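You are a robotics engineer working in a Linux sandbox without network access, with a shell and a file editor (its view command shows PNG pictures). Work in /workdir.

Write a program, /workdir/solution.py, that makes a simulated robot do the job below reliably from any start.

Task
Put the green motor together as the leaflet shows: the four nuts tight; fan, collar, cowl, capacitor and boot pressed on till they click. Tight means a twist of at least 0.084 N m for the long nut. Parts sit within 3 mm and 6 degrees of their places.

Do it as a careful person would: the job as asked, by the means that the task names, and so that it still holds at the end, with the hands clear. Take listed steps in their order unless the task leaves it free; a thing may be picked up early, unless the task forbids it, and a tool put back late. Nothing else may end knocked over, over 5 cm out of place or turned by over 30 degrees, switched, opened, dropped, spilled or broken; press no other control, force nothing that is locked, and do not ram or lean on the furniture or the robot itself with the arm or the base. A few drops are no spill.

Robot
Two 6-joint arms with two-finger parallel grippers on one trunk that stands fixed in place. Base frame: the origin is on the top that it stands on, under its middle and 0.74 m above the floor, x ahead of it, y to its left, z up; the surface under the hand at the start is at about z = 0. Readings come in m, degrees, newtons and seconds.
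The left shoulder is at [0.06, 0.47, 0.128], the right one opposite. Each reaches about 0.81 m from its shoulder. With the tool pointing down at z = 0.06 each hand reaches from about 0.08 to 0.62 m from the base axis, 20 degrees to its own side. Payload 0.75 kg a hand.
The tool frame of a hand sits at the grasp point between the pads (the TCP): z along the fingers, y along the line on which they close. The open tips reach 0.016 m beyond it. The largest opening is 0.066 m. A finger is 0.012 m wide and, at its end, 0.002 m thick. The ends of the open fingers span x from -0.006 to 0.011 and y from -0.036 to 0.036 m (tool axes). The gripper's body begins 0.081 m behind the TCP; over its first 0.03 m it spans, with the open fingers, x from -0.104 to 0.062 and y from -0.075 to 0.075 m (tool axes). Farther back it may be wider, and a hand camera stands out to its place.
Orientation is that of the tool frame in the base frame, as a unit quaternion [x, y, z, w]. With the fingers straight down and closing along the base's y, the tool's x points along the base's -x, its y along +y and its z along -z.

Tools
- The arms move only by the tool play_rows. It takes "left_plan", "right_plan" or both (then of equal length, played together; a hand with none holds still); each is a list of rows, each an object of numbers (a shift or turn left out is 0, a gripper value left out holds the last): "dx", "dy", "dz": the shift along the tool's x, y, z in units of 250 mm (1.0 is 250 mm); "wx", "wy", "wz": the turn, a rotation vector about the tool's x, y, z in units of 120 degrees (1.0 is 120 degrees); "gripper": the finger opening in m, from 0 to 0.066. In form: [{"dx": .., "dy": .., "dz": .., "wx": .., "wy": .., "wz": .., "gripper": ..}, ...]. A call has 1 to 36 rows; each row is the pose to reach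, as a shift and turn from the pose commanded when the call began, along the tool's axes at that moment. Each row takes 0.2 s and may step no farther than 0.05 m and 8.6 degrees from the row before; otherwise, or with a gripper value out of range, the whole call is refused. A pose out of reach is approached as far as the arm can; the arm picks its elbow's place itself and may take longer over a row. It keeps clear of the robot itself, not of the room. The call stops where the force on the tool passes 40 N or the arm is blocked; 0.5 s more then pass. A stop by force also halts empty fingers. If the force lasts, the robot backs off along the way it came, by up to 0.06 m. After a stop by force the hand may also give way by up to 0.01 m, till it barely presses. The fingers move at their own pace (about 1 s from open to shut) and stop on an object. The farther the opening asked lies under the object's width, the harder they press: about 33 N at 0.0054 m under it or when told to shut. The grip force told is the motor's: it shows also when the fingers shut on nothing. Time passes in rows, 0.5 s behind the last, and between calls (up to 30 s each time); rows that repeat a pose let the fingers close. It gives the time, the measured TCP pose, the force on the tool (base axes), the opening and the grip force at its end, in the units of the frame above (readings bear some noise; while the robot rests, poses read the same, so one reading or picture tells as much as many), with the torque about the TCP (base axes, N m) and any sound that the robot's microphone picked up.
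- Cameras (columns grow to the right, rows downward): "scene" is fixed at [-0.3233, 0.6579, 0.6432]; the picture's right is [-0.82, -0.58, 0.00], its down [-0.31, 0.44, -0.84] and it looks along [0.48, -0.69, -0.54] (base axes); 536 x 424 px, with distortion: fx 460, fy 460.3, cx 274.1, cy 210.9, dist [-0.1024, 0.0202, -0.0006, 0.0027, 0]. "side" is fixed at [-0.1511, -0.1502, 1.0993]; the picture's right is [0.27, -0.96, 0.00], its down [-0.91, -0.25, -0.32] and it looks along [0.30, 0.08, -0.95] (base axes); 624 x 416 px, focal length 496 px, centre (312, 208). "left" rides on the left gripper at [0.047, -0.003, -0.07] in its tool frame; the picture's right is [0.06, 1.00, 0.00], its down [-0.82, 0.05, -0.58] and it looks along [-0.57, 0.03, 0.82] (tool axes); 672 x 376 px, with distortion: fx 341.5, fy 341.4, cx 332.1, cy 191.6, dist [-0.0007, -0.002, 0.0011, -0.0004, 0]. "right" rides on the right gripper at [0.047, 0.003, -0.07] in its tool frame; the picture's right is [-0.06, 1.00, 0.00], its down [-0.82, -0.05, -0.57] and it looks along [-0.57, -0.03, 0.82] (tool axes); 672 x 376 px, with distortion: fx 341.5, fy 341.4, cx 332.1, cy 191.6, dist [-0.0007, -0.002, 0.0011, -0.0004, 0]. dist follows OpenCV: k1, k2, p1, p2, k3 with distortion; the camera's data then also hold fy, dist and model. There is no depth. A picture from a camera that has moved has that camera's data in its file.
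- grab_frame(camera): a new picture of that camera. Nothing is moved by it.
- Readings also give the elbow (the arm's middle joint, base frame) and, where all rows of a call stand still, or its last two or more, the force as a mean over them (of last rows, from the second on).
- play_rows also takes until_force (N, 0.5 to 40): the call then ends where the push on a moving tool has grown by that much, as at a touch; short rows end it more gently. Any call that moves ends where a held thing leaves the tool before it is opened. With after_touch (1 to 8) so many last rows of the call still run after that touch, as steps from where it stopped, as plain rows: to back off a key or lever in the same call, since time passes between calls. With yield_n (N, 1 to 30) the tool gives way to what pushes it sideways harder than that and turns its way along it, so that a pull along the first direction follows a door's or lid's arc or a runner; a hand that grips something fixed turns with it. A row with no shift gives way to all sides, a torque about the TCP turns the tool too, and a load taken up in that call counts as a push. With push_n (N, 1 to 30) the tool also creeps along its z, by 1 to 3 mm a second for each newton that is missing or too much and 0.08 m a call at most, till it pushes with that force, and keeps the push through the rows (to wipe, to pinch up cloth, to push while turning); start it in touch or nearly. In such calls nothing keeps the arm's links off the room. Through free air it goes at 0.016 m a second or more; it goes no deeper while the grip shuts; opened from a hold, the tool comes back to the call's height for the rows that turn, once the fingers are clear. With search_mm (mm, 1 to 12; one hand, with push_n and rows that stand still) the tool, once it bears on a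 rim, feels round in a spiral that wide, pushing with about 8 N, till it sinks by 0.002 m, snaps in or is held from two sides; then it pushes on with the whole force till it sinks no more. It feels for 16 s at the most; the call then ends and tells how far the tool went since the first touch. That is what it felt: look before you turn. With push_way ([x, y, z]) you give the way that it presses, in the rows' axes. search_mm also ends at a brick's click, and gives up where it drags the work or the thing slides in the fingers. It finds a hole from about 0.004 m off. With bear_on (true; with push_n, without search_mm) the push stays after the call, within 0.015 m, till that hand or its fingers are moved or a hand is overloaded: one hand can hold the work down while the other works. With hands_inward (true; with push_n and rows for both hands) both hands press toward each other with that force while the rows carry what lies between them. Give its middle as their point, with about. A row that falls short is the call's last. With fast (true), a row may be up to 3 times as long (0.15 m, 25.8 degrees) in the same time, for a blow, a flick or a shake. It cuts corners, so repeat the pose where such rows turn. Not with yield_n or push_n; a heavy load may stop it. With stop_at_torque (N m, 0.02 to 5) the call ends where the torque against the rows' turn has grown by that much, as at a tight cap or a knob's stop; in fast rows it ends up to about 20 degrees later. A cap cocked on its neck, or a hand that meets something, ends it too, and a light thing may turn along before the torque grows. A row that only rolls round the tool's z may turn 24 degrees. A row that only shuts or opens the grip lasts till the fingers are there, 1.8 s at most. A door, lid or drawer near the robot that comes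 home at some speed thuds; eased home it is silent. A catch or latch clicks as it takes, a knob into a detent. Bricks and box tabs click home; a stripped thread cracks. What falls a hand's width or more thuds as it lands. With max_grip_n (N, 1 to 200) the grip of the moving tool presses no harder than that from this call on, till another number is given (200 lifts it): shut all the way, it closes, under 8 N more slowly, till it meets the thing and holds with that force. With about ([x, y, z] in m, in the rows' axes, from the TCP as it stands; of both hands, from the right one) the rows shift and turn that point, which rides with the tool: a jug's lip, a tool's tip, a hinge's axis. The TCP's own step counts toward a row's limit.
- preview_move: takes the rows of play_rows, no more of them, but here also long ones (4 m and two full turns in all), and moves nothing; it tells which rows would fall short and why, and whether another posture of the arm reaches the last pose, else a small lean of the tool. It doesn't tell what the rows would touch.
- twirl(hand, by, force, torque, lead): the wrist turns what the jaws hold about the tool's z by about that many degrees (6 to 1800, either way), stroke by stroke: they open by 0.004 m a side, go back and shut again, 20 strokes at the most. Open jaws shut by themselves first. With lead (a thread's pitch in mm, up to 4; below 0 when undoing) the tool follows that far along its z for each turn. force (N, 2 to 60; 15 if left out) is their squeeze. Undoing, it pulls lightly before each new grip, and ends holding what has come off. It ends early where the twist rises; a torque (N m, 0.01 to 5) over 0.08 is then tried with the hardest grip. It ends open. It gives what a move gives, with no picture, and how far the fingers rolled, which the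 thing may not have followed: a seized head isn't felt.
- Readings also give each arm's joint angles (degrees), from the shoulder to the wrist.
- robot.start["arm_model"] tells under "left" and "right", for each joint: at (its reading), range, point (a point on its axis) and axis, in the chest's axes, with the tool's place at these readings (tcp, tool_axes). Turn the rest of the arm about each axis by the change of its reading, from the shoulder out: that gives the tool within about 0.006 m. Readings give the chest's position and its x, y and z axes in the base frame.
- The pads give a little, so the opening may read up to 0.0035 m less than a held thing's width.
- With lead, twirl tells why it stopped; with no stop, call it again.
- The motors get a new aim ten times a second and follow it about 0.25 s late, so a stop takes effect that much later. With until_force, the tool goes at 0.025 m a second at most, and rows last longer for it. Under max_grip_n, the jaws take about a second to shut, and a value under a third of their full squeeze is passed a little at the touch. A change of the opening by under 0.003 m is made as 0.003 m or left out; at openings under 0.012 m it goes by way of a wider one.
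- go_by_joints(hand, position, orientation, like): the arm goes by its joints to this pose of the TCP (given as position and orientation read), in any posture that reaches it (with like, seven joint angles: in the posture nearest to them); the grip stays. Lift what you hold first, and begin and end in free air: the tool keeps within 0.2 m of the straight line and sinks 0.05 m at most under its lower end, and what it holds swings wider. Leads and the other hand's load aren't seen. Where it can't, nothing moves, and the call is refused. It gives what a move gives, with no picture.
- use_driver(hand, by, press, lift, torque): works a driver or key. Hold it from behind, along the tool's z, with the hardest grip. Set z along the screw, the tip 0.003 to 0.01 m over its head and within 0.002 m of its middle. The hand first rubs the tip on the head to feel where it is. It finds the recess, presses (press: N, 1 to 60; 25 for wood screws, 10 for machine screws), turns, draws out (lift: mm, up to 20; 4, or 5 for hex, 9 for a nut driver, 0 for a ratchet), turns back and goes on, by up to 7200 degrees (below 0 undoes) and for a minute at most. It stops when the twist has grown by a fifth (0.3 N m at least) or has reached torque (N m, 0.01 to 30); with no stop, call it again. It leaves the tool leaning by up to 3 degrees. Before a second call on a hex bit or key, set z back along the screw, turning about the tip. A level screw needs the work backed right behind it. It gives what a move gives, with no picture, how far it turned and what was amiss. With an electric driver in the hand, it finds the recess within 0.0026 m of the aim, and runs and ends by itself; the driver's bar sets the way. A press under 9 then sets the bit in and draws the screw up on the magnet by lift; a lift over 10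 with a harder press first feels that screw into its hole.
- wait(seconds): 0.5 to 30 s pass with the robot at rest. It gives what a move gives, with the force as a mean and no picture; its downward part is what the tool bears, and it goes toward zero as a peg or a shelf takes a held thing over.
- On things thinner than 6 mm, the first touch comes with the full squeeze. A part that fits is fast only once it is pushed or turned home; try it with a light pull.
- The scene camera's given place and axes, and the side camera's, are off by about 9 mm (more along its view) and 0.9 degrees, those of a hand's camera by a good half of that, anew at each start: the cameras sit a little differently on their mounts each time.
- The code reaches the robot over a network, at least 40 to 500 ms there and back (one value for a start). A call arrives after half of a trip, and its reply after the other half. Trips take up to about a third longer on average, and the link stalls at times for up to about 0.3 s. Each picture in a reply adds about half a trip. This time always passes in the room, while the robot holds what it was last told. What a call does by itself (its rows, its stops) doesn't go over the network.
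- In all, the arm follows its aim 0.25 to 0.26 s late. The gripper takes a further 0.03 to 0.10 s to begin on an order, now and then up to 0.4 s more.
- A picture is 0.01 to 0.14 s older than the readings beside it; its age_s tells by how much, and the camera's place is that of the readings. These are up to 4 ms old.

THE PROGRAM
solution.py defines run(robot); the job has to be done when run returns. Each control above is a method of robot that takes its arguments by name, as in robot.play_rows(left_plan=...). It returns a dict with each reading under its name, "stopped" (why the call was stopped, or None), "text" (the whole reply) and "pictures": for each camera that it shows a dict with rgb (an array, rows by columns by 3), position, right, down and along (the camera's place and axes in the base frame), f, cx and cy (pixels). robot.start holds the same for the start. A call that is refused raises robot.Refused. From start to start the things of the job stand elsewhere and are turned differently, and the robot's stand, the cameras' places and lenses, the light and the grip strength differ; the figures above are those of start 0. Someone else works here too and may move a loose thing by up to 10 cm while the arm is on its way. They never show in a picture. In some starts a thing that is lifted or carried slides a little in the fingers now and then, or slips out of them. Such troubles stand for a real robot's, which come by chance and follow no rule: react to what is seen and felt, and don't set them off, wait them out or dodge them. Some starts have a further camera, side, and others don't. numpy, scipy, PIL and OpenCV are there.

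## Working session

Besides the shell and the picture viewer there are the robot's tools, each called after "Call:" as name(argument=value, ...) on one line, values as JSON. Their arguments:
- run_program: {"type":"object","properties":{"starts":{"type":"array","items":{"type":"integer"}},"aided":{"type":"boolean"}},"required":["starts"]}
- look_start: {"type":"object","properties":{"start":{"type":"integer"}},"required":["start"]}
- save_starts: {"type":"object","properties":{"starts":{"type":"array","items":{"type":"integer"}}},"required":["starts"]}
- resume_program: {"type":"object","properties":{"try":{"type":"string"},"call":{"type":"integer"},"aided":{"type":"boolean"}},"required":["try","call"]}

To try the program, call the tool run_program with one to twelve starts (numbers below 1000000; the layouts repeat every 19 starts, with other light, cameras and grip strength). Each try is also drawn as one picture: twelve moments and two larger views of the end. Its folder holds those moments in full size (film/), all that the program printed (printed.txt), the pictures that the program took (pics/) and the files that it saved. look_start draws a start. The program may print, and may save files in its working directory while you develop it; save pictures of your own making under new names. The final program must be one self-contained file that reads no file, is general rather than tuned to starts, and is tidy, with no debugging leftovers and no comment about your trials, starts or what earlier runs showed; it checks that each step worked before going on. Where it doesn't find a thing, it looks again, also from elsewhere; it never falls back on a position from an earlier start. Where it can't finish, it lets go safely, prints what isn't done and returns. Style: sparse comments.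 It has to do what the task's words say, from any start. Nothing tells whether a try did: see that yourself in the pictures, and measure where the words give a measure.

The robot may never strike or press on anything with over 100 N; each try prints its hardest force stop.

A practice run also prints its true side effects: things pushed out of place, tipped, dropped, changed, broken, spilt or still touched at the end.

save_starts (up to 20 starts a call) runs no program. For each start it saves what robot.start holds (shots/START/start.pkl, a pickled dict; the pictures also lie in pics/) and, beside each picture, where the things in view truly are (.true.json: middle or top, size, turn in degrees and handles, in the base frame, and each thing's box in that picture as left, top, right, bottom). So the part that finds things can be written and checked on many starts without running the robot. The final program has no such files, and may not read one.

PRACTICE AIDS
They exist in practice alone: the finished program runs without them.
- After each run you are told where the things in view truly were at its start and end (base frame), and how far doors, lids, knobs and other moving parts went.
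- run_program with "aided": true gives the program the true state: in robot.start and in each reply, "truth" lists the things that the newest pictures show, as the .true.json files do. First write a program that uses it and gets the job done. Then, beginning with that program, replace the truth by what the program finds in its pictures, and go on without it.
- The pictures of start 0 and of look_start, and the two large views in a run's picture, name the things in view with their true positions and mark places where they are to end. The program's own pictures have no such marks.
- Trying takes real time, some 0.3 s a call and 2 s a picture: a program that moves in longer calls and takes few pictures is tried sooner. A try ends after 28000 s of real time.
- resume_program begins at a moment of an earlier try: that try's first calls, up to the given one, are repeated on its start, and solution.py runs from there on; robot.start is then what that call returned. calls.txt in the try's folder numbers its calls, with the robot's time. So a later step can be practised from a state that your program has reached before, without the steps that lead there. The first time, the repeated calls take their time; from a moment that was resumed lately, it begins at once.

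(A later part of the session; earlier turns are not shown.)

```bash
cd /workdir; cat src/d_view.py src/e_world.py
```

```text
# ---------------------------------------------------------------- pictures

BENCH_TINT = np.array([0.95, 1.0, 1.05])
# hue, its tolerance, and the ramps of saturation and brightness
COLOURS = {"copper": (20, 8, (0.3, 0.5), (0.3, 0.5)), "green": (147, 22, (0.14, 0.24), (0.2, 0.4)),
           "wood": (30, 7, (0.2, 0.3), (0.5, 0.7)), "yellow": (50, 9, (0.2, 0.38), (0.9, 1.2)),
           "brass": (45, 12, (0.06, 0.2), (0.4, 0.6)), "red": (2, 10, (0.25, 0.4), (0.7, 1.0)),
           "pink": (2, 16, (0.08, 0.2), (0.6, 0.9)), "blue": (220, 12, (0.28, 0.42), (0.7, 1.0)),
           "white": (0, 180, (0.3, 0.2), (1.15, 1.35)), "black": (0, 180, (0.5, 0.35), (0.92, 0.72)),
           "steel": (0, 180, (0.3, 0.18), (0.95, 1.25)), "grey": (0, 180, (0.35, 0.25), (0.5, 0.7))}


def on_bench(points):
    return (np.abs(points[..., 0] - 170) < 310) & (np.abs(points[..., 1]) < 480)


class View:
    """One picture with its lens. Points are given in the camera's own frame."""

    def __init__(self, picture):
        self.rgb = np.asarray(picture["rgb"])
        self.image = cv2.GaussianBlur(self.rgb.astype(np.float32), (0, 0), 0.7)
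        self.size = np.array(self.rgb.shape[1::-1])
        self.focal = np.array([picture["f"], picture.get("fy", picture["f"])], float)
        self.centre = np.array([picture["cx"], picture["cy"]], float)
        self.lens = np.array(picture.get("dist", [0] * 5), float)
        axes = np.array([picture["right"], picture["down"], picture["along"]], float).T
        self.told = pose(1000 * np.asarray(picture["position"]), Rotation.from_matrix(axes).as_matrix())
        self.camera = self.told
        self.screens, self.clutter, self.colours = [], [], {}

    def bend(self, flat):
        x, y = flat[..., 0], flat[..., 1]
        k1, k2, p1, p2, k3 = self.lens
        r = np.minimum(x * x + y * y, 2.0)
        gain = 1 + r * (k1 + r * (k2 + r * k3))
        return np.stack([x * gain + 2 * p1 * x * y + p2 * (r + 2 * x * x),
                         y * gain + p1 * (r + 2 * y * y) + 2 * p2 * x * y], -1)

    def project(self, points):
        return self.bend(points[..., :2] / np.maximum(points[..., 2:], 1e-3)) * self.focal + self.centre

    def pixels(self, points):
        """Where points of the base frame show."""
        return self.project(carry(inverse(self.camera), points))

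    def rays(self, pixels):
        bent = (np.asarray(pixels, float) - self.centre) / self.focal
        flat = bent
        for _ in range(6):
            flat = flat + bent - self.bend(flat)
        return unit(np.concatenate([flat, np.ones_like(flat[..., :1])], -1)) @ self.camera[:3, :3].T

    def on_level(self, pixels, z):
        rays, eye = self.rays(pixels), self.camera[:3, 3]
        return eye + rays * (z - eye[2]) / np.minimum(rays[..., 2:], -1e-3)

    def inside(self, pixels, margin=3):
        return ((pixels > margin) & (pixels < self.size - 1 - margin)).all(-1)

    def sample(self, pixels):
        grid = np.asarray(pixels, np.float32)
        grid = grid[None] if grid.ndim == 2 else grid
        values = cv2.remap(self.image, grid[..., 0], grid[..., 1], cv2.INTER_LINEAR, borderMode=cv2.BORDER_REPLICATE)
        return values.reshape(np.shape(pixels)[:-1] + (3,))

    @cached_property
    def gaps(self):
        """For twelve directions, each pixel's distance from the nearest edge that runs that way."""
        grey = self.image.mean(-1, keepdims=True)
        layers = np.dstack([grey, 1.4 * (self.image - grey)])
        dx, dy = cv2.Sobel(layers, -1, 1, 0), cv2.Sobel(layers, -1, 0, 1)
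        best = (dx ** 2 + dy ** 2).argmax(-1)[..., None]
        slope = np.concatenate([np.take_along_axis(d, best, -1) for d in (dx, dy)], -1)
        lines = cv2.Canny(slope[..., 0].astype(np.int16), slope[..., 1].astype(np.int16), 20, 36, L2gradient=True) > 0
        bins = [direction_bins(slope, shift) for shift in (-1, 0, 1)]
        return np.array([cv2.distanceTransform(np.uint8(~(lines & np.any([b == k for b in bins], 0))), cv2.DIST_L2, 3)
                         for k in range(12)])

    def cover(self, shapes, margin=0):
        """The pixels that these shapes, placed in the camera's frame, may cover."""
        mask = np.zeros(self.rgb.shape[:2], np.uint8)
        for solids, place in shapes:
            for solid in solids:
                points = carry(place, solid.hull)
                points = points[points[:, 2] > 0.25 * norm(points, axis=1)]
                if len(points) > 2:
                    cv2.fillConvexPoly(mask, cv2.convexHull(np.rint(self.project(points)).astype(np.int32)), 1)
        return cv2.dilate(mask, np.ones((2 * margin + 1,) * 2)) > 0

    @cached_property
    def tones(self):
        """Hue, saturation and brightness, taken against the bench top."""
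        rows, columns = np.mgrid[:self.size[1], :self.size[0]].astype(np.float32)
        grid = np.dstack([columns, rows])[4::8, 4::8]
        floor = self.on_level(grid, 0)
        bare = ~self.cover(self.screens, 4)[4::8, 4::8] & on_bench(floor)
        values = self.image[4::8, 4::8] + 1
        bare &= np.ptp(values, axis=-1) < 0.3 * values.max(-1)
        bare &= ~self.cover(self.clutter)[4::8, 4::8]
        if bare.sum() < 40:
            bare[:] = True
        values = np.log(values[bare])
        x, y = columns / self.size[0] - 0.5, rows / self.size[0] - 0.3
        terms = np.dstack([1 + 0 * x, x, y, x * x, x * y, y * y])
        known, level = terms[4::8, 4::8][bare], values.mean(1)
        base, surface = np.median(level), np.zeros(6)
        for _ in range(5):
            weight = 1 / (1 + ((level - base - known @ surface) / 0.07) ** 2) ** 2
            surface = np.linalg.solve(known.T @ (weight[:, None] * known) + 0.1 * np.eye(6),
                                      known.T @ (weight * (level - base)))
        cast = np.average(values - level[:, None], 0, weight) - np.log(BENCH_TINT)
        plain = self.image / np.exp((base + (terms @ surface).clip(-0.3, 0.3))[..., None] + cast)
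        return cv2.split(cv2.cvtColor(plain.astype(np.float32), cv2.COLOR_RGB2HSV))

    def colour(self, name):
        """How well each pixel suits a colour, from 0 to 1."""
        if name not in self.colours:
            hue, saturation, brightness = self.tones
            middle, width, (s0, s1), (b0, b1) = COLOURS[name]
            self.colours[name] = (ramp(np.abs(wrap(hue - middle)), width + 6, width) * ramp(saturation, s0, s1)
                                  * ramp(brightness, b0, b1))
        return self.colours[name]

    def edges(self, pixels, normals, reach, pitch=0.5):
        """Offsets along the normals at which the colour changes across them, and how strongly."""
        half = int(np.ceil(reach / pitch)) + 2
        steps = pitch * np.arange(-half, half + 1)
        line = pixels[:, None] + steps[None, :, None] * normals[:, None]
        beside = (normals[:, ::-1] * [1, -1])[:, None]
        one, middle, other = (self.sample(line + k * beside) for k in (-1, 0, 1))
        profile = (one + middle + other) / 3
        across = contrast((profile[:, 2:] - profile[:, :-2]) / (2 * pitch))
        strength = np.sqrt(np.maximum(across - 2 * contrast((one - other)[:, 1:-1] / 2), 0))
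        low, mid, high = across[:, :-2] ** 0.5, across[:, 1:-1] ** 0.5, across[:, 2:] ** 0.5
        peak = (mid > low) & (mid >= high) & (strength[:, 1:-1] > 1.5)
        offsets = steps[2:-2] + 0.5 * pitch * (low - high) / np.minimum(low - 2 * mid + high, -1e-6)
        return np.where(peak, offsets, 0), np.where(peak, strength[:, 1:-1], 0)

    def trace(self, solids, place, others=(), spacing=3.5):
        """The visible lines of a shape: its own points, their pixels and the outward normals there."""
        eye = inverse(place)[:3, 3]
        points, tangents, outward = outline(solids, eye, spacing * norm(eye) / self.focal[0])
        seen = carry(place, points)
        pixels = self.project(seen)
        along = unit(self.project(carry(place, points + 0.1 * tangents)) - pixels)
        normals = along[:, ::-1] * [1, -1]
        side = ((self.project(carry(place, points + 0.1 * outward)) - pixels) * normals).sum(1)
        normals *= np.where(side < 0, -1, 1)[:, None]
        keep = self.inside(pixels) & (seen[:, 2] > 10)
        keep[keep] = ~screened(others, carry(place, points + 0.15 * outward)[keep])
        return points[keep], pixels[keep], normals[keep], keep.mean()


def direction_bins(normals, shift=0.0):
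    return np.rint(np.arctan2(normals[..., 1], normals[..., 0]) * 12 / np.pi + shift).astype(int) % 12


def ramp(value, low, high):
    return np.clip((value - low) / (high - low), 0, 1)


def contrast(change):
    grey = change.mean(-1)
    return grey ** 2 + 2 * ((change - grey[..., None]) ** 2).sum(-1)


def screened(others, points):
    """Which points of the camera's frame lie behind these shapes."""
    out = np.zeros(len(points), bool)
    for solids, place in others:
        back = inverse(place)
        out |= hidden(solids, carry(back, points), back[:3, 3])
    return out


class Fit:
    """A shape fitted to the edges of a picture.

    place is its pose in the camera's frame; spread is the covariance of a step in its own axes.
    """

    def __init__(self, view, solids, place, spread, reach=4.0, others=(), start=None):
        self.view, self.solids, self.others = view, solids, others
        self.guess, self.place = place, place if start is None else start
        self.score, self.count, self.share, self.swell = 0.0, 0, 0.0, 0.0
        prior = np.zeros((7, 7))
        prior[:6, :6] = np.linalg.inv(spread + 1e-6 * np.eye(6))
        prior[6, 6] = 0.25 ** -2
        while self.settle(prior, reach) and reach > 1.6:
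            reach = max(1.6, 0.6 * reach)

    def settle(self, prior, reach):
        points, pixels, normals, self.share = self.view.trace(self.solids, self.place, self.others)
        self.points, self.count = points, len(points)
        if self.count < 10:
            self.score = 0.0
            return False
        offsets, strength = self.view.edges(pixels, normals, reach + 1)
        merit = strength / (strength + 8)
        slopes = np.array([((self.view.project(carry(nudged(self.place, n), points)) - pixels) * normals).sum(1)
                           for n in np.eye(6) * 0.05]).T / 0.05
        slopes = np.c_[slopes, np.ones(self.count)]
        start = np.r_[step_between(self.guess, self.place), 0]
        step = np.r_[np.zeros(6), self.swell]
        worth = min(1.0, 40 / self.count) / 0.5 ** 2
        for width in reach * np.array([0.7, 0.6, 0.5, 0.45, 0.45]):
            miss = offsets - (slopes @ step)[:, None]
            likely = merit * np.exp(-0.5 * (miss / width) ** 2)
            best = np.arange(self.count), likely.argmax(1)
            weight = worth * likely[best] / (likely[best] + 0.15)
            normal = slopes.T @ (weight[:, None] * slopes)
            pull = slopes.T @ (weight * offsets[best])
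            step = np.linalg.solve(normal + prior, pull - prior @ start)
        self.hits = (np.abs(offsets[best] - slopes @ step) < 0.9) & (strength[best] > 2)
        self.score = float(np.mean(np.where(self.hits, strength[best] / (strength[best] + 1), 0)))
        self.place, self.swell = nudged(self.place, step[:6]), step[6]
        pull = pull - normal[:, :6] @ step[:6]
        gain = normal[:6, 6] / (normal[6, 6] + prior[6, 6])
        self.information = normal[:6, :6] - np.outer(gain, normal[6, :6])
        self.pull = pull[:6] - gain * pull[6]
        return True


def search(view, solids, place, spread, others=(), paint=None, count=500):
    """Samples poses round a doubtful one; gives the merit and the pose that suits edges and colours best."""
    points, pixels, normals, _ = view.trace(solids, place, others, spacing=4.0)
    if len(points) < 8:
        return 0.0, place
    random = np.random.default_rng(0)
    chosen = random.permutation(len(points))[:160]
    points, pixels, bins = points[chosen], pixels[chosen], direction_bins(normals[chosen])

    def shown(steps, points):
        moved = points + steps[:, None, :3] + np.cross(np.radians(steps[:, None, 3:]), points)
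        where = np.rint(view.project(carry(place, moved))).astype(int).clip(0, view.size - 1)
        return where[..., 1], where[..., 0]

    slopes = np.array([(view.project(carry(nudged(place, n), points)) - pixels).ravel() for n in 0.05 * np.eye(6)])
    stiffness = slopes @ slopes.T / 0.05 ** 2 / len(points)
    prior = np.linalg.inv(spread + 1e-6 * np.eye(6))
    doubt = np.sqrt(np.trace(stiffness @ spread))
    steps = random.normal(size=(4 * count, 6)) @ np.linalg.cholesky(spread + 1e-6 * np.eye(6)).T
    for width in np.geomspace(np.clip(doubt / 4, 1.5, 6), 1.0, 3 + int(min(doubt / 4, 5))):
        merit = np.exp(-0.5 * (view.gaps[(bins, *shown(steps, points))] / width) ** 2).sum(1) / (len(points) + 4)
        for colour, spots in paint or ():
            merit += 0.6 * view.colour(colour)[shown(steps, spots)].mean(1) / len(paint)
        merit -= 0.004 * ((steps @ prior) * steps).sum(1)
        best = steps[np.argsort(-merit)[:count // 20]]
        scatter = np.linalg.cholesky(np.linalg.inv(4 * prior + stiffness / (0.7 * width) ** 2))
        steps = np.vstack([best, np.repeat(best, 20, 0) + random.normal(size=(20 * len(best), 6)) @ scatter.T])
    return merit.max(), nudged(place, best[0])


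# ---------------------------------------------------------------- what is where

def variances(*deviations):
    return np.diag(np.square(np.hstack(deviations).astype(float)))


class Filter:
    """A Kalman filter over the errors of both arms and of the things' poses."""

    def __init__(self):
        self.spread = np.zeros((0, 0))
        self.members = []

    def enter(self, member, spread):
        size = len(self.spread)
        member.span = slice(size, size + len(spread))
        self.spread = np.pad(self.spread, (0, len(spread)))
        self.members.append(member)
        self.reset(member, spread)

    def reset(self, member, spread, parent=None):
        """Starts a member anew, by itself or as riding on a parent."""
        self.spread[member.span] = self.spread[:, member.span] = 0
        if parent:
            link = transfer(inverse(member.pose) @ parent.pose)
            self.spread[member.span] = link @ self.spread[parent.span]
            self.spread[:, member.span] = self.spread[:, parent.span] @ link.T
        self.spread[member.span, member.span] += spread

    def fade(self, span, keep, deviations):
        self.spread[span] *= keep
        self.spread[:, span] *= keep
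        self.spread[span, span] += (1 - keep ** 2) * variances(deviations)

    def rows(self, *blocks):
        out = np.zeros((6, len(self.spread)))
        for member, block in blocks:
            out[:, member.span] = block
        return out

    def weigh(self, rows, expected, fit, blur):
        """The correction that a fit asks for, the doubt that it removes, and how surprising it is."""
        offset = step_between(expected, fit.place)
        soften = np.linalg.inv(np.eye(6) + fit.information @ blur)
        information = soften @ fit.information
        vector = soften @ (fit.information @ offset + fit.pull)
        across = self.spread @ rows.T
        inner = np.linalg.inv(np.eye(6) + information @ rows @ across)
        weights = inner @ vector
        return across @ weights, across @ inner @ information @ across.T, weights @ rows @ across @ weights

    def correct(self, correction, certainty):
        self.spread -= (certainty + certainty.T) / 2
        for member in self.members:
            member.correct(correction[member.span])


class Thing:
    def __init__(self, kind, place, state="loose"):
        self.kind, self.pose, self.state = kind, place, state
        self.missed = False

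    def correct(self, step):
        self.pose = nudged(self.pose, step)

    @property
    def middle(self):
        return carry(self.pose, self.kind.middle)


class Linkage:
    """An arm as it truly stands: its joints are offset, bend under weight and wander a little."""
    WANDER = (0.06, 0.08, 0.08, 0.1, 0.1, 0.1)

    def __init__(self, side, start, estimate):
        self.side, self.filter = side, estimate
        way = 1 if side == "left" else -1
        self.chain = Chain(1000 * np.array(start["chest position"]) + (60, 470 * way, 0), side == "left")
        self.load = 0.0
        self.errors = np.zeros(18)
        self.q = None
        self.read(start)
        self.mount = pose()
        estimate.enter(self, variances((1.5, 1.5, 1.5, 3, 3, 2), (0.01, 0.06, 0.06, 0.3, 0.3, 0.1), self.WANDER,
                                       (5, 5, 5, 0.4, 0.4, 0.4)))

    def read(self, reply):
        side = self.side
        q = np.delete(np.array(reply[side + "_joint angles"], float), 2)
        place = 1000 * np.array(reply[side + "_position"])
        slopes = self.chain.jacobian(q)[:3]
        q += slopes.T @ np.linalg.solve(slopes @ slopes.T + 4 * np.eye(3), place - self.chain.tool(q)[:3, 3])
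        self.stand(q)
        self.width = 1000 * reply[side + "_grip_width"]
        self.force = np.array(reply[side + "_contact_force"], float)

    def stand(self, q):
        if self.q is not None:
            keep = np.exp(-norm(q - self.q) / 40)
            self.errors[12:] *= keep
            self.filter.fade(slice(self.span.start + 12, self.span.start + 18), keep, self.WANDER)
        self.q = q

    def correct(self, step):
        self.errors += step[:18]
        self.mount = nudged(self.mount, step[18:])

    def deviation(self, q):
        return self.errors[:6] + self.errors[6:12] * self.chain.moments(q, self.load) + self.errors[12:]

    @property
    def joints(self):
        return self.q + self.deviation(self.q)

    @property
    def tool(self):
        return self.chain.tool(self.joints)

    @property
    def camera(self):
        return self.tool @ self.mount

    def slopes(self):
        """How the camera's pose, in its own axes, depends on the errors."""
        own = np.kron(np.eye(2), self.tool[:3, :3].T) @ self.chain.jacobian(self.joints)
        joints = transfer(inverse(self.mount)) @ own
        return np.hstack([joints, joints * self.chain.moments(self.q, self.load), joints, np.eye(6)])


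STANDING = variances(8, 8, 0.1, 0.1, 0.1, 15)


class World:
    """The things on the bench, kept up to date from pictures."""

    def __init__(self):
        self.filter = Filter()
        self.things = []

    def add(self, kind, place, state="loose", spread=STANDING):
        thing = Thing(kind, place, state)
        self.filter.enter(thing, spread)
        self.things.append(thing)
        return thing

    def of(self, kind, *states):
        return [t for t in self.things if t.kind is kind and (t.state in states or not states)]

    def present(self):
        return [t for t in self.things if t.state in ("loose", "placed", "fixed")]

    def shapes(self, view, things):
        back = inverse(view.camera)
        return [(t.kind.solids, back @ t.pose) for t in things] + [(MAST, back)]

    def in_front(self, view, kind, place, thing=None):
        """The shapes that may hide a part of a thing at this place in the camera's frame."""
        middle, near = carry(place, kind.middle), []
        for other in self.present():
            there = carry(inverse(view.camera), other.middle)
            cone = np.arcsin(min(1, other.kind.size / norm(there))) + np.arcsin(min(1, kind.size / norm(middle)))
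            if other is not thing and np.arccos(min(1, unit(there) @ unit(middle))) < cone:
                near.append(other)
        return view.screens + self.shapes(view, near)

    def expect(self, view, thing):
        place = inverse(view.camera) @ thing.pose
        rows = self.filter.rows((view.arm, -transfer(inverse(place)) @ view.arm.slopes()))
        if thing in self.things:
            rows[:, thing.span] = np.eye(6)
        return place, rows, rows @ self.filter.spread @ rows.T

    def accept(self, view, thing, fit, limit=30.0):
        place, rows, _ = self.expect(view, thing)
        sight = np.r_[inverse(place)[:3, 3] - thing.kind.middle, 0, 0, 0]
        blur = variances([0.12] * 3, [0.15] * 3) + np.outer(sight, sight) * (0.12 / thing.kind.radius + 0.002) ** 2
        correction, certainty, fit.surprise = self.filter.weigh(rows, place, fit, blur)
        if fit.surprise > limit:
            return False
        self.filter.correct(correction, certainty)
        view.camera = view.arm.camera
        return True

    def match(self, view, thing, extra=0.0):
        """Fits a thing near where it is expected."""
        place, _, spread = self.expect(view, thing)
        spread = 2 * spread + variances([0.3] * 3, [0.3] * 3) + extra
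        return locate(view, thing.kind, place, spread, self.in_front(view, thing.kind, place, thing))

    def calibrate_mount(self, view):
        """Finds the camera's place on the hand from the outlines of the empty fingers."""
        arm = view.arm
        solids, expected = finger_edges(arm.width), inverse(arm.mount)
        rows = self.filter.rows((arm, np.hstack([np.zeros((6, 18)), -transfer(arm.mount)])))
        spread = 2 * rows @ self.filter.spread @ rows.T + variances([0.3] * 3, [0.1] * 3)
        fit = Fit(view, solids, expected, spread, start=search(view, solids, expected, spread, count=1500)[1])
        if fit.score < 0.75:
            return False
        self.filter.correct(*self.filter.weigh(rows, expected, fit, variances([0.4] * 3, [0.2] * 3))[:2])
        return True

    def candidates(self, view, kind):
        """Places where the picture has this kind's colour and nothing known stands."""
        colour, inner, outer, level = kind.paint[0]
        pitch = float(np.clip(outer / 8, 1.0, 4.0))
        xs, ys = np.arange(-140, 480, pitch), np.arange(-480, 480, pitch)
        points = np.dstack([*np.meshgrid(xs, ys), np.full((len(ys), len(xs)), level)])
        seen = carry(inverse(view.camera), points).astype(np.float32)
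        pixels = np.where(seen[..., 2:] > 20, view.project(seen), -9).astype(np.float32)
        taken = [t for t in self.present() if not t.missed and (t.kind.height > 20 or t.kind.radius > kind.radius - 3)]
        free = ~view.cover(view.screens + self.shapes(view, taken), 1)
        suits, shown = (cv2.remap(np.float32(layer), pixels, None, cv2.INTER_LINEAR)
                        for layer in (view.colour(colour) * free, free))
        reach = kind.radius + 7
        radii = norm(np.dstack(np.mgrid[-reach:reach + pitch:pitch, -reach:reach + pitch:pitch]), axis=-1)
        band, beyond = (radii > inner - 0.5) & (radii < outer + 0.5), (radii > reach - 4) & (radii < reach)
        rest = (radii < inner - 2) | beyond if 2 < inner < 9 else beyond
        mean = lambda layer, kernel: cv2.filter2D(layer, -1, np.float32(kernel / kernel.sum()))
        response = (mean(suits, band) - mean(suits, rest)) / np.maximum(mean(shown, band), 0.6)
        peaks = (response > 0.3) & (response == cv2.dilate(response, np.ones((int(kind.radius / pitch) * 2 + 1,) * 2)))
        return [points[peaks][i] * [1, 1, 0] for i in np.argsort(-response[peaks])[:6]]

    def examine(self, view, kind, spot):
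        """The best fit of an upright thing of this kind near a spot."""
        extra = variances([2 + kind.radius / 10] * 2, 0.1, 0.1, 0.1, 6)
        yaws = np.arange(0, kind.period or 1, 15)
        fits = [self.match(view, Thing(kind, pose(spot, rz(yaw))), extra) for yaw in yaws]
        return max(fits, key=lambda fit: fit.score)

    def discover(self, view, kind):
        """Fits of things of this kind that are not known to stand there."""
        found = []
        for spot in self.candidates(view, kind):
            fit = self.examine(view, kind, spot)
            if fit.score > 0.6 and fit.paint > 0.5 and fit.share > 0.55:
                found.append(fit)
        return found


def locate(view, kind, place, spread, others):
    """Fits a kind of thing near a pose in the camera's frame, searching first if that is doubtful."""
    middle = carry(place, kind.middle)
    across = np.eye(3) - np.outer(unit(middle), unit(middle))
    motion = across @ place[:3, :3] @ transfer(pose(-kind.middle))[:3]
    doubt = np.sqrt(np.trace(motion @ spread @ motion.T)) * view.focal[0] / norm(middle)

    def paint(place):
        bands = [(colour, spots[~screened(others + [(kind.solids, place)], carry(place, spots + 0.5 * UP))
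                                & view.inside(view.project(carry(place, spots)))]) for colour, spots in kind.spots]
        return [band for band in bands if len(band[1]) > 3]

    start = search(view, kind.solids, place, spread, others, paint(place))[1] if doubt > 2 else place
    fit = Fit(view, kind.solids, place, spread, 3.0, others, start)
    fit.paint = min((view.colour(colour)[tuple(np.rint(view.project(carry(fit.place, spots))).astype(int).T[::-1])].mean()
                     for colour, spots in paint(fit.place)), default=0.0)
    return fit
```

```bash
cd /workdir; cat src/f_arm.py
```

```text
# ---------------------------------------------------------------- moving

PLAY = np.array([0.29, 0.18, 0.5, 0.2, 0.22, 0.27])
PLAY_UNDER_LOAD = np.array([0, 0.06, 0, 0, 0, 0])
SAG = np.array([0, 0.12, 0.12, 0.4, 0.4, 0])
GIVE = np.array([0.2, 0.2, 0.2, 0.4, 0.4, 0])
SCATTER = 0.1
OPEN = 66.0
LEAST_ELBOW = 27.0


class Arm(Linkage):
    """Drives an arm to true poses, allowing for the sag and the friction of its joints."""

    def __init__(self, robot, side, estimate):
        super().__init__(side, robot.start, estimate)
        self.robot = robot
        self.command = None
        self.way = np.ones(6)
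        self.bias = {-1: np.zeros(6), 1: np.zeros(6)}
        self.held = self.seen = None
        self.reply = robot.start

    @property
    def grip(self):
        """The pose of the held part in the tool's frame."""
        return self.mount @ self.seen

    @property
    def holding(self):
        return self.held and self.width > self.held.kind.width - 5

    @property
    def burden(self):
        return self.held and (self.held.kind, self.grip)

    def take(self, reply):
        self.reply = reply
        self.read(reply)
        return reply

    def lag(self, q, way):
        moments = self.chain.moments(q, self.load)
        return (SAG * moments - way * (PLAY + PLAY_UNDER_LOAD * np.abs(moments))
                + (1 + way) / 2 * self.bias[1] + (1 - way) / 2 * self.bias[-1])

    def reach(self, tool):
        """The joints for a pose, or None if they would be out of range."""
        q = self.chain.joints(tool)
        return q if (np.abs(q - LIMITS.mean(1)) < np.ptp(LIMITS, axis=1) / 2 - 6).all() and q[2] > LEAST_ELBOW else None

    def sync(self):
        """Gives the arm a known command near where it stands."""
        q = self.q - self.lag(self.q, np.zeros(6))
        q[2] = max(q[2], 16)
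        tool = self.chain.tool(q)
        try:
            self.take(self.robot.go_by_joints(hand=self.side, position=(tool[:3, 3] / 1000).tolist(),
                                              orientation=Rotation.from_matrix(tool[:3, :3]).as_quat().tolist()))
            self.command = q
        except self.robot.Refused:
            self.command = self.q - self.lag(self.q, np.zeros(6))

    def rows(self, commands, grip=None):
        start, rows = self.chain.tool(self.command), []
        for q, width in zip(commands, np.broadcast_to(np.array(grip, object), len(commands))):
            step = step_between(start, self.chain.tool(q)) / np.repeat([250, 120], 3)
            rows.append(dict(zip(("dx", "dy", "dz", "wx", "wy", "wz"), map(float, step))))
            if width is not None:
                rows[-1]["gripper"] = float(np.clip(width, 0, OPEN)) / 1000
        return rows

    def send(self, commands, grip=None, **options):
        """Plays joint commands; tells whether the arm went through all of them."""
        for first in range(0, len(commands), 36):
            batch = commands[first:first + 36]
            reply = self.take(self.robot.play_rows(**{self.side + "_plan": self.rows(batch, grip)}, **options))
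            self.command = batch[-1].copy()
            stopped = reply["stopped"] or any("out of reach" in key for key in reply)
            if stopped:
                note("stopped", self.side, reply["stopped"], [reply[k] for k in reply if "out of reach" in k])  # dev
                self.command = self.q.copy()
            if self.held and not self.holding:
                raise Trouble("the %s has slipped out of the fingers" % self.held.kind.name)
            if stopped:
                return False
        return True

    def follow(self, path, grip=None, free=True, relax=False, **options):
        """Goes through true joint angles. In free air it relaxes idle joints and learns how far the others trail."""
        here, commands, moved = self.q.copy(), [], np.zeros(6, bool)
        command = here - self.lag(here, np.zeros(6)) if free or relax else self.command
        for joints in path:
            goal = joints - self.deviation(joints - self.errors[:6])
            going = np.abs(goal - here) > 0.04
            self.way = np.where(going, np.sign(goal - here), self.way)
            command = np.where(going, goal - self.lag(goal, self.way), command)
            command[2] = max(command[2], 14)
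            here, moved = np.where(going, goal, here), moved | going
            commands.append(command)
        done = self.send(commands, grip, **options)
        if done and free:
            error = np.clip(self.q - here, -0.6, 0.6) * moved
            for way in (-1, 1):
                self.bias[way] += error * np.where(self.way == way, 0.35, 0.1)
        return done

    def line(self, goal, step=8.0, start=None):
        """Joints along a straight line to a pose."""
        start = self.tool if start is None else start
        move = step_between(start, goal)
        count = int(max(norm(move[:3]) / step, norm(move[3:]) / 5)) + 1
        return [self.chain.joints(nudged(start, move * k / count)) for k in range(1, count + 1)]

    def glide(self, goal, step=8.0, start=None, **options):
        return self.follow(self.line(goal, step, start), **options)

    def point_slopes(self, point):
        """Shift of a point that rides with the tool, and the tool's turn, for one degree of each joint."""
        slopes = self.chain.jacobian(self.joints)
        slopes[:3] += np.radians(np.cross(slopes[3:].T, self.tool[:3, :3] @ point)).T
        return slopes

    def settle(self, goal, point, within, gap=0.0, tries=8):
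        """Corrects till a point that rides with the tool lies at its goal, or where a plunge of gap leads there.

        Each joint that moves stops a little at random, so as few are used as will do.
        within holds the tolerances across, upward, in lean and in turn.
        """
        for attempt in range(tries + 1):
            slopes, tool = self.point_slopes(point), self.tool
            miss = np.r_[carry(goal, point) - carry(tool, point), turn_of(goal[:3, :3] @ tool[:3, :3].T)]
            weigh = np.eye(6)
            if gap:
                weigh[[0, 1, 3, 4], 2] = -slopes[[0, 1, 3, 4], 1] / slopes[2, 1]
                miss += gap * slopes[:, 1] / slopes[2, 1]
            note("settle", attempt, weigh @ miss)  # dev
            weigh /= np.repeat(within, (2, 1, 2, 1))[:, None]
            slopes, miss = weigh @ slopes, weigh @ miss
            if max(norm(miss[:2]), abs(miss[2]), norm(miss[3:5]), abs(miss[5])) < 1:
                return True
            options = []
            for use in map(np.array, list(itertools.product((0, 1), repeat=6))[1:]):
                change = np.linalg.solve((slopes * use).T @ (slopes * use) + 0.05 * np.eye(6), use * (slopes.T @ miss))
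                options.append((((SCATTER * slopes * use) ** 2).sum() + ((slopes @ change - miss) ** 2).sum(), tuple(change)))
            if attempt == tries or not self.follow([self.joints + min(options)[1]]):
                return False

    def plunge(self, point, depth):
        """Lowers a point by the shoulder alone, which keeps its aim."""
        change = np.eye(6)[1] * depth / -self.point_slopes(point)[2, 1]
        shares = np.linspace(0, 1, int(abs(depth) / 2) + 2)
        return self.follow([self.joints + change * share for share in shares], free=False, relax=True)

    def wiggle(self, radius):
        """Circles the hand by its wrist while the rest of the arm keeps pressing."""
        middle = self.command.copy()
        swing = [np.r_[0, 0, 0, around(radius, angle)[:2], 0] for angle in range(0, 420, 30)]
        return self.send([middle + step for step in swing] + [middle])

    def push(self, point, force):
        """Presses straight down at a point, each joint wound up by its share of the force."""
        twists = -force * np.degrees(self.point_slopes(point)[2]) / 1000
        command = self.q - self.lag(self.q, np.clip(twists, -1, 1)) + GIVE * twists
        return self.send(list(np.linspace(self.command, command, 5)[1:]) + [command] * 2)

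    def rolls(self, angle, pace=23.9):
        """Commands that turn the hand clockwise by that angle."""
        goal = self.command + np.eye(6)[5] * self.chain.sign * angle
        return list(np.linspace(self.command, goal, int(abs(angle) / pace) + 2)[1:])

    def clears_body(self, tool):
        """Asks the robot whether a low pose near the arm's own base is allowed."""
        if tool[2, 3] > 120 or norm((tool[:3, 3] - self.chain.shoulder)[:2]) > 280:
            return True
        inward = unit((self.chain.shoulder - tool[:3, 3]) * [1, 1, 0])
        path = [self.chain.joints(shifted(tool, by)) for by in (170 * UP, 7 * (inward - UP))]
        rows = self.rows([q - self.deviation(q) for q in path])
        return "fall short" not in self.robot.preview_move(**{self.side + "_plan": rows})["text"]

    def open_to(self, width, squeeze=200):
        self.send([self.command], grip=width, max_grip_n=squeeze)

    def picture(self):
        view = View(self.robot.grab_frame(camera=self.side)["pictures"][self.side])
        view.arm, view.q, view.fits = self, self.q, {}
        self.aim(view)
        return view

    def aim(self, view):
        view.camera = self.camera
        view.screens = [(fingers(round(self.width)), inverse(self.mount))]
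        if self.held:
            view.screens.append((self.held.kind.solids, self.seen))

    def feel(self, view):
        """Fits the held part in a picture, also where it has slid or swung; tells whether it was found."""
        kind, best = self.held.kind, None
        tips = transfer(inverse(self.grip) @ pose((kind.pad, 0, TIP - 4)))
        for slide, swing in ((0.5, 1.0), (2.5, 4), (4, 14)):
            spread = tips @ variances(slide, 0.4, slide, 0.5, swing, min(swing, 4)) @ tips.T
            fit = locate(view, kind, self.seen, spread, view.screens[:1])
            note("feel", kind.name, slide, fit.score, fit.paint, step_between(self.grip, self.mount @ fit.place))  # dev
            if best is None or fit.score > best.score + 0.06:
                best = fit
            if best.score > 0.72:
                break
        note_fit(view, self.held, best)  # dev
        if best.score > 0.5:
            self.seen = best.place
            self.aim(view)
        return best.score > 0.5

    def paced(self, path, speed=28.0):
        """Picks rows along a fine path so that the arm starts and stops gently."""
        tools = [self.chain.tool(q) for q in path]
        steps = [step_between(a, b) for a, b in zip(tools, tools[1:])]
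        gone = np.r_[0, np.cumsum([max(norm(s[:3]) / speed, norm(s[3:]) / 6.5, 1e-6) for s in steps])]
        count = int(gone[-1]) + 3
        rate = np.minimum(np.minimum(np.arange(1, count + 1), np.arange(count, 0, -1)) / 3, 1)
        marks = np.cumsum(rate) / rate.sum() * gone[-1]
        return list(np.array([np.interp(marks, gone, column) for column in np.array(path).T]).T)


class Room:
    """What the hands must keep clear of, as points with a margin each."""
    FIXED = np.vstack([cloud(MAST, 10)] + [cloud(PEDESTAL, 14) + (60, y, 0) for y in (-470, 470)])

    def __init__(self, world, skip=()):
        things = [t for t in world.present() if t not in skip]
        groups = [(self.FIXED, 4.0)] + [(carry(t.pose, t.kind.cloud), 15.0 if t.kind is LEAFLET else 0.0) for t in things]
        self.points = np.vstack([points for points, _ in groups]).astype(np.float32)
        self.margins = np.concatenate([np.full(len(points), margin) for points, margin in groups])

    def clearance(self, tool, width, load=None, most=30.0):
        """The least gap round the hand; load is the kind and the in-hand pose of what it carries."""
        local = (self.points - np.float32(tool[:3, 3])) @ np.float32(tool[:3, :3])
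        x, y, z = local.T
        near = (np.abs(x + 20) < 135) & (np.abs(y) < 125) & (np.abs(z + 50) < 220)
        local, margins, gap = local[near], self.margins[near], most
        x, y, z = local.T
        for block in fingers(round(width)) + BODY:
            low, high = block.corners.min(0) - gap - 15, block.corners.max(0) + gap + 15
            close = (x > low[0]) & (x < high[0]) & (y > low[1]) & (y < high[1]) & (z > low[2]) & (z < high[2])
            if close.any():
                gap = min(gap, (block.distance(local[close]) - margins[close]).min())
        gap = min(gap, 3 * carry(tool, np.vstack([block.corners for block in BODY]))[:, 2].min())
        if load and len(local):
            kind, grip = load
            own = carry(inverse(grip), local)
            outside = np.maximum(norm(own[:, :2], axis=1) - kind.radius, np.abs(own[:, 2] - kind.height / 2) - kind.height / 2)
            gap = min(gap, (outside - margins).min())
        return gap

    def route(self, arm, goal, width):
        """Stretches of joint angles that lead to a pose without touching anything, or None."""
        load, ends = arm.burden, [arm.tool, goal]
        slack = [self.clearance(tool, width, load) for tool in ends]

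        def bottom(tool):
            return carry(tool, carry(arm.grip, arm.held.kind.cloud) if load else [(0, 0, TIP)])[:, 2].min()

        floor = min(20.0, *(bottom(end) - 4 for end in ends))

        def safe(path, margin):
            for i in np.argsort(np.arange(len(path)) * 0.618 % 1):
                tool = arm.chain.tool(path[i])
                need = min(margin, *(gap - 1.5 + margin / 120 * norm((tool - end)[:3, 3]) for gap, end in zip(slack, ends)))
                if path[i][2] < 13 or bottom(tool) < floor or self.clearance(tool, width, load, margin + 1) < need:
                    return False
            return True

        @lru_cache(None)
        def leg(end, level, inward, margin):
            """The way between an end and a raised pose nearer to the shoulder, if it is free."""
            way = unit((arm.chain.shoulder - ends[end][:3, 3]) * [1, 1, 0])
            if norm((arm.chain.shoulder - ends[end][:3, 3])[:2]) - inward < 120 * bool(inward):
                return None
            top = shifted(ends[end], max(level - ends[end][2, 3], 0) * UP + inward * way)
            while arm.chain.joints(top)[2] < LEAST_ELBOW - 2:
                top = shifted(top, 5 * way)
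            path = [arm.chain.joints(ends[end])] + arm.line(top, 10, ends[end])
            return path if safe(path, margin) else None

        levels = min(end[2, 3] for end in ends) + np.array([0, 30, 60, 90, 120, 150, 190, 230, 270])
        options = itertools.product(levels[levels < 380], *[(0, 70, 140, 210)] * 2, (18, 10, 5))
        for level, a, b, margin in sorted(options, key=lambda o: o[0] + 0.6 * (o[1] + o[2]) - 40 * o[3]):
            out, back = leg(0, level, a, margin), leg(1, level, b, margin)
            if out and back:
                across = list(np.linspace(out[-1], back[-1], int(np.abs(back[-1] - out[-1]).max() / 1.5) + 2))
                if safe(across, margin):
                    note("route", level, a, b, margin, slack)  # dev
                    return [path for path in (out, across, back[::-1]) if np.abs(path[-1] - path[0]).max() > 0.3]
        return None
```

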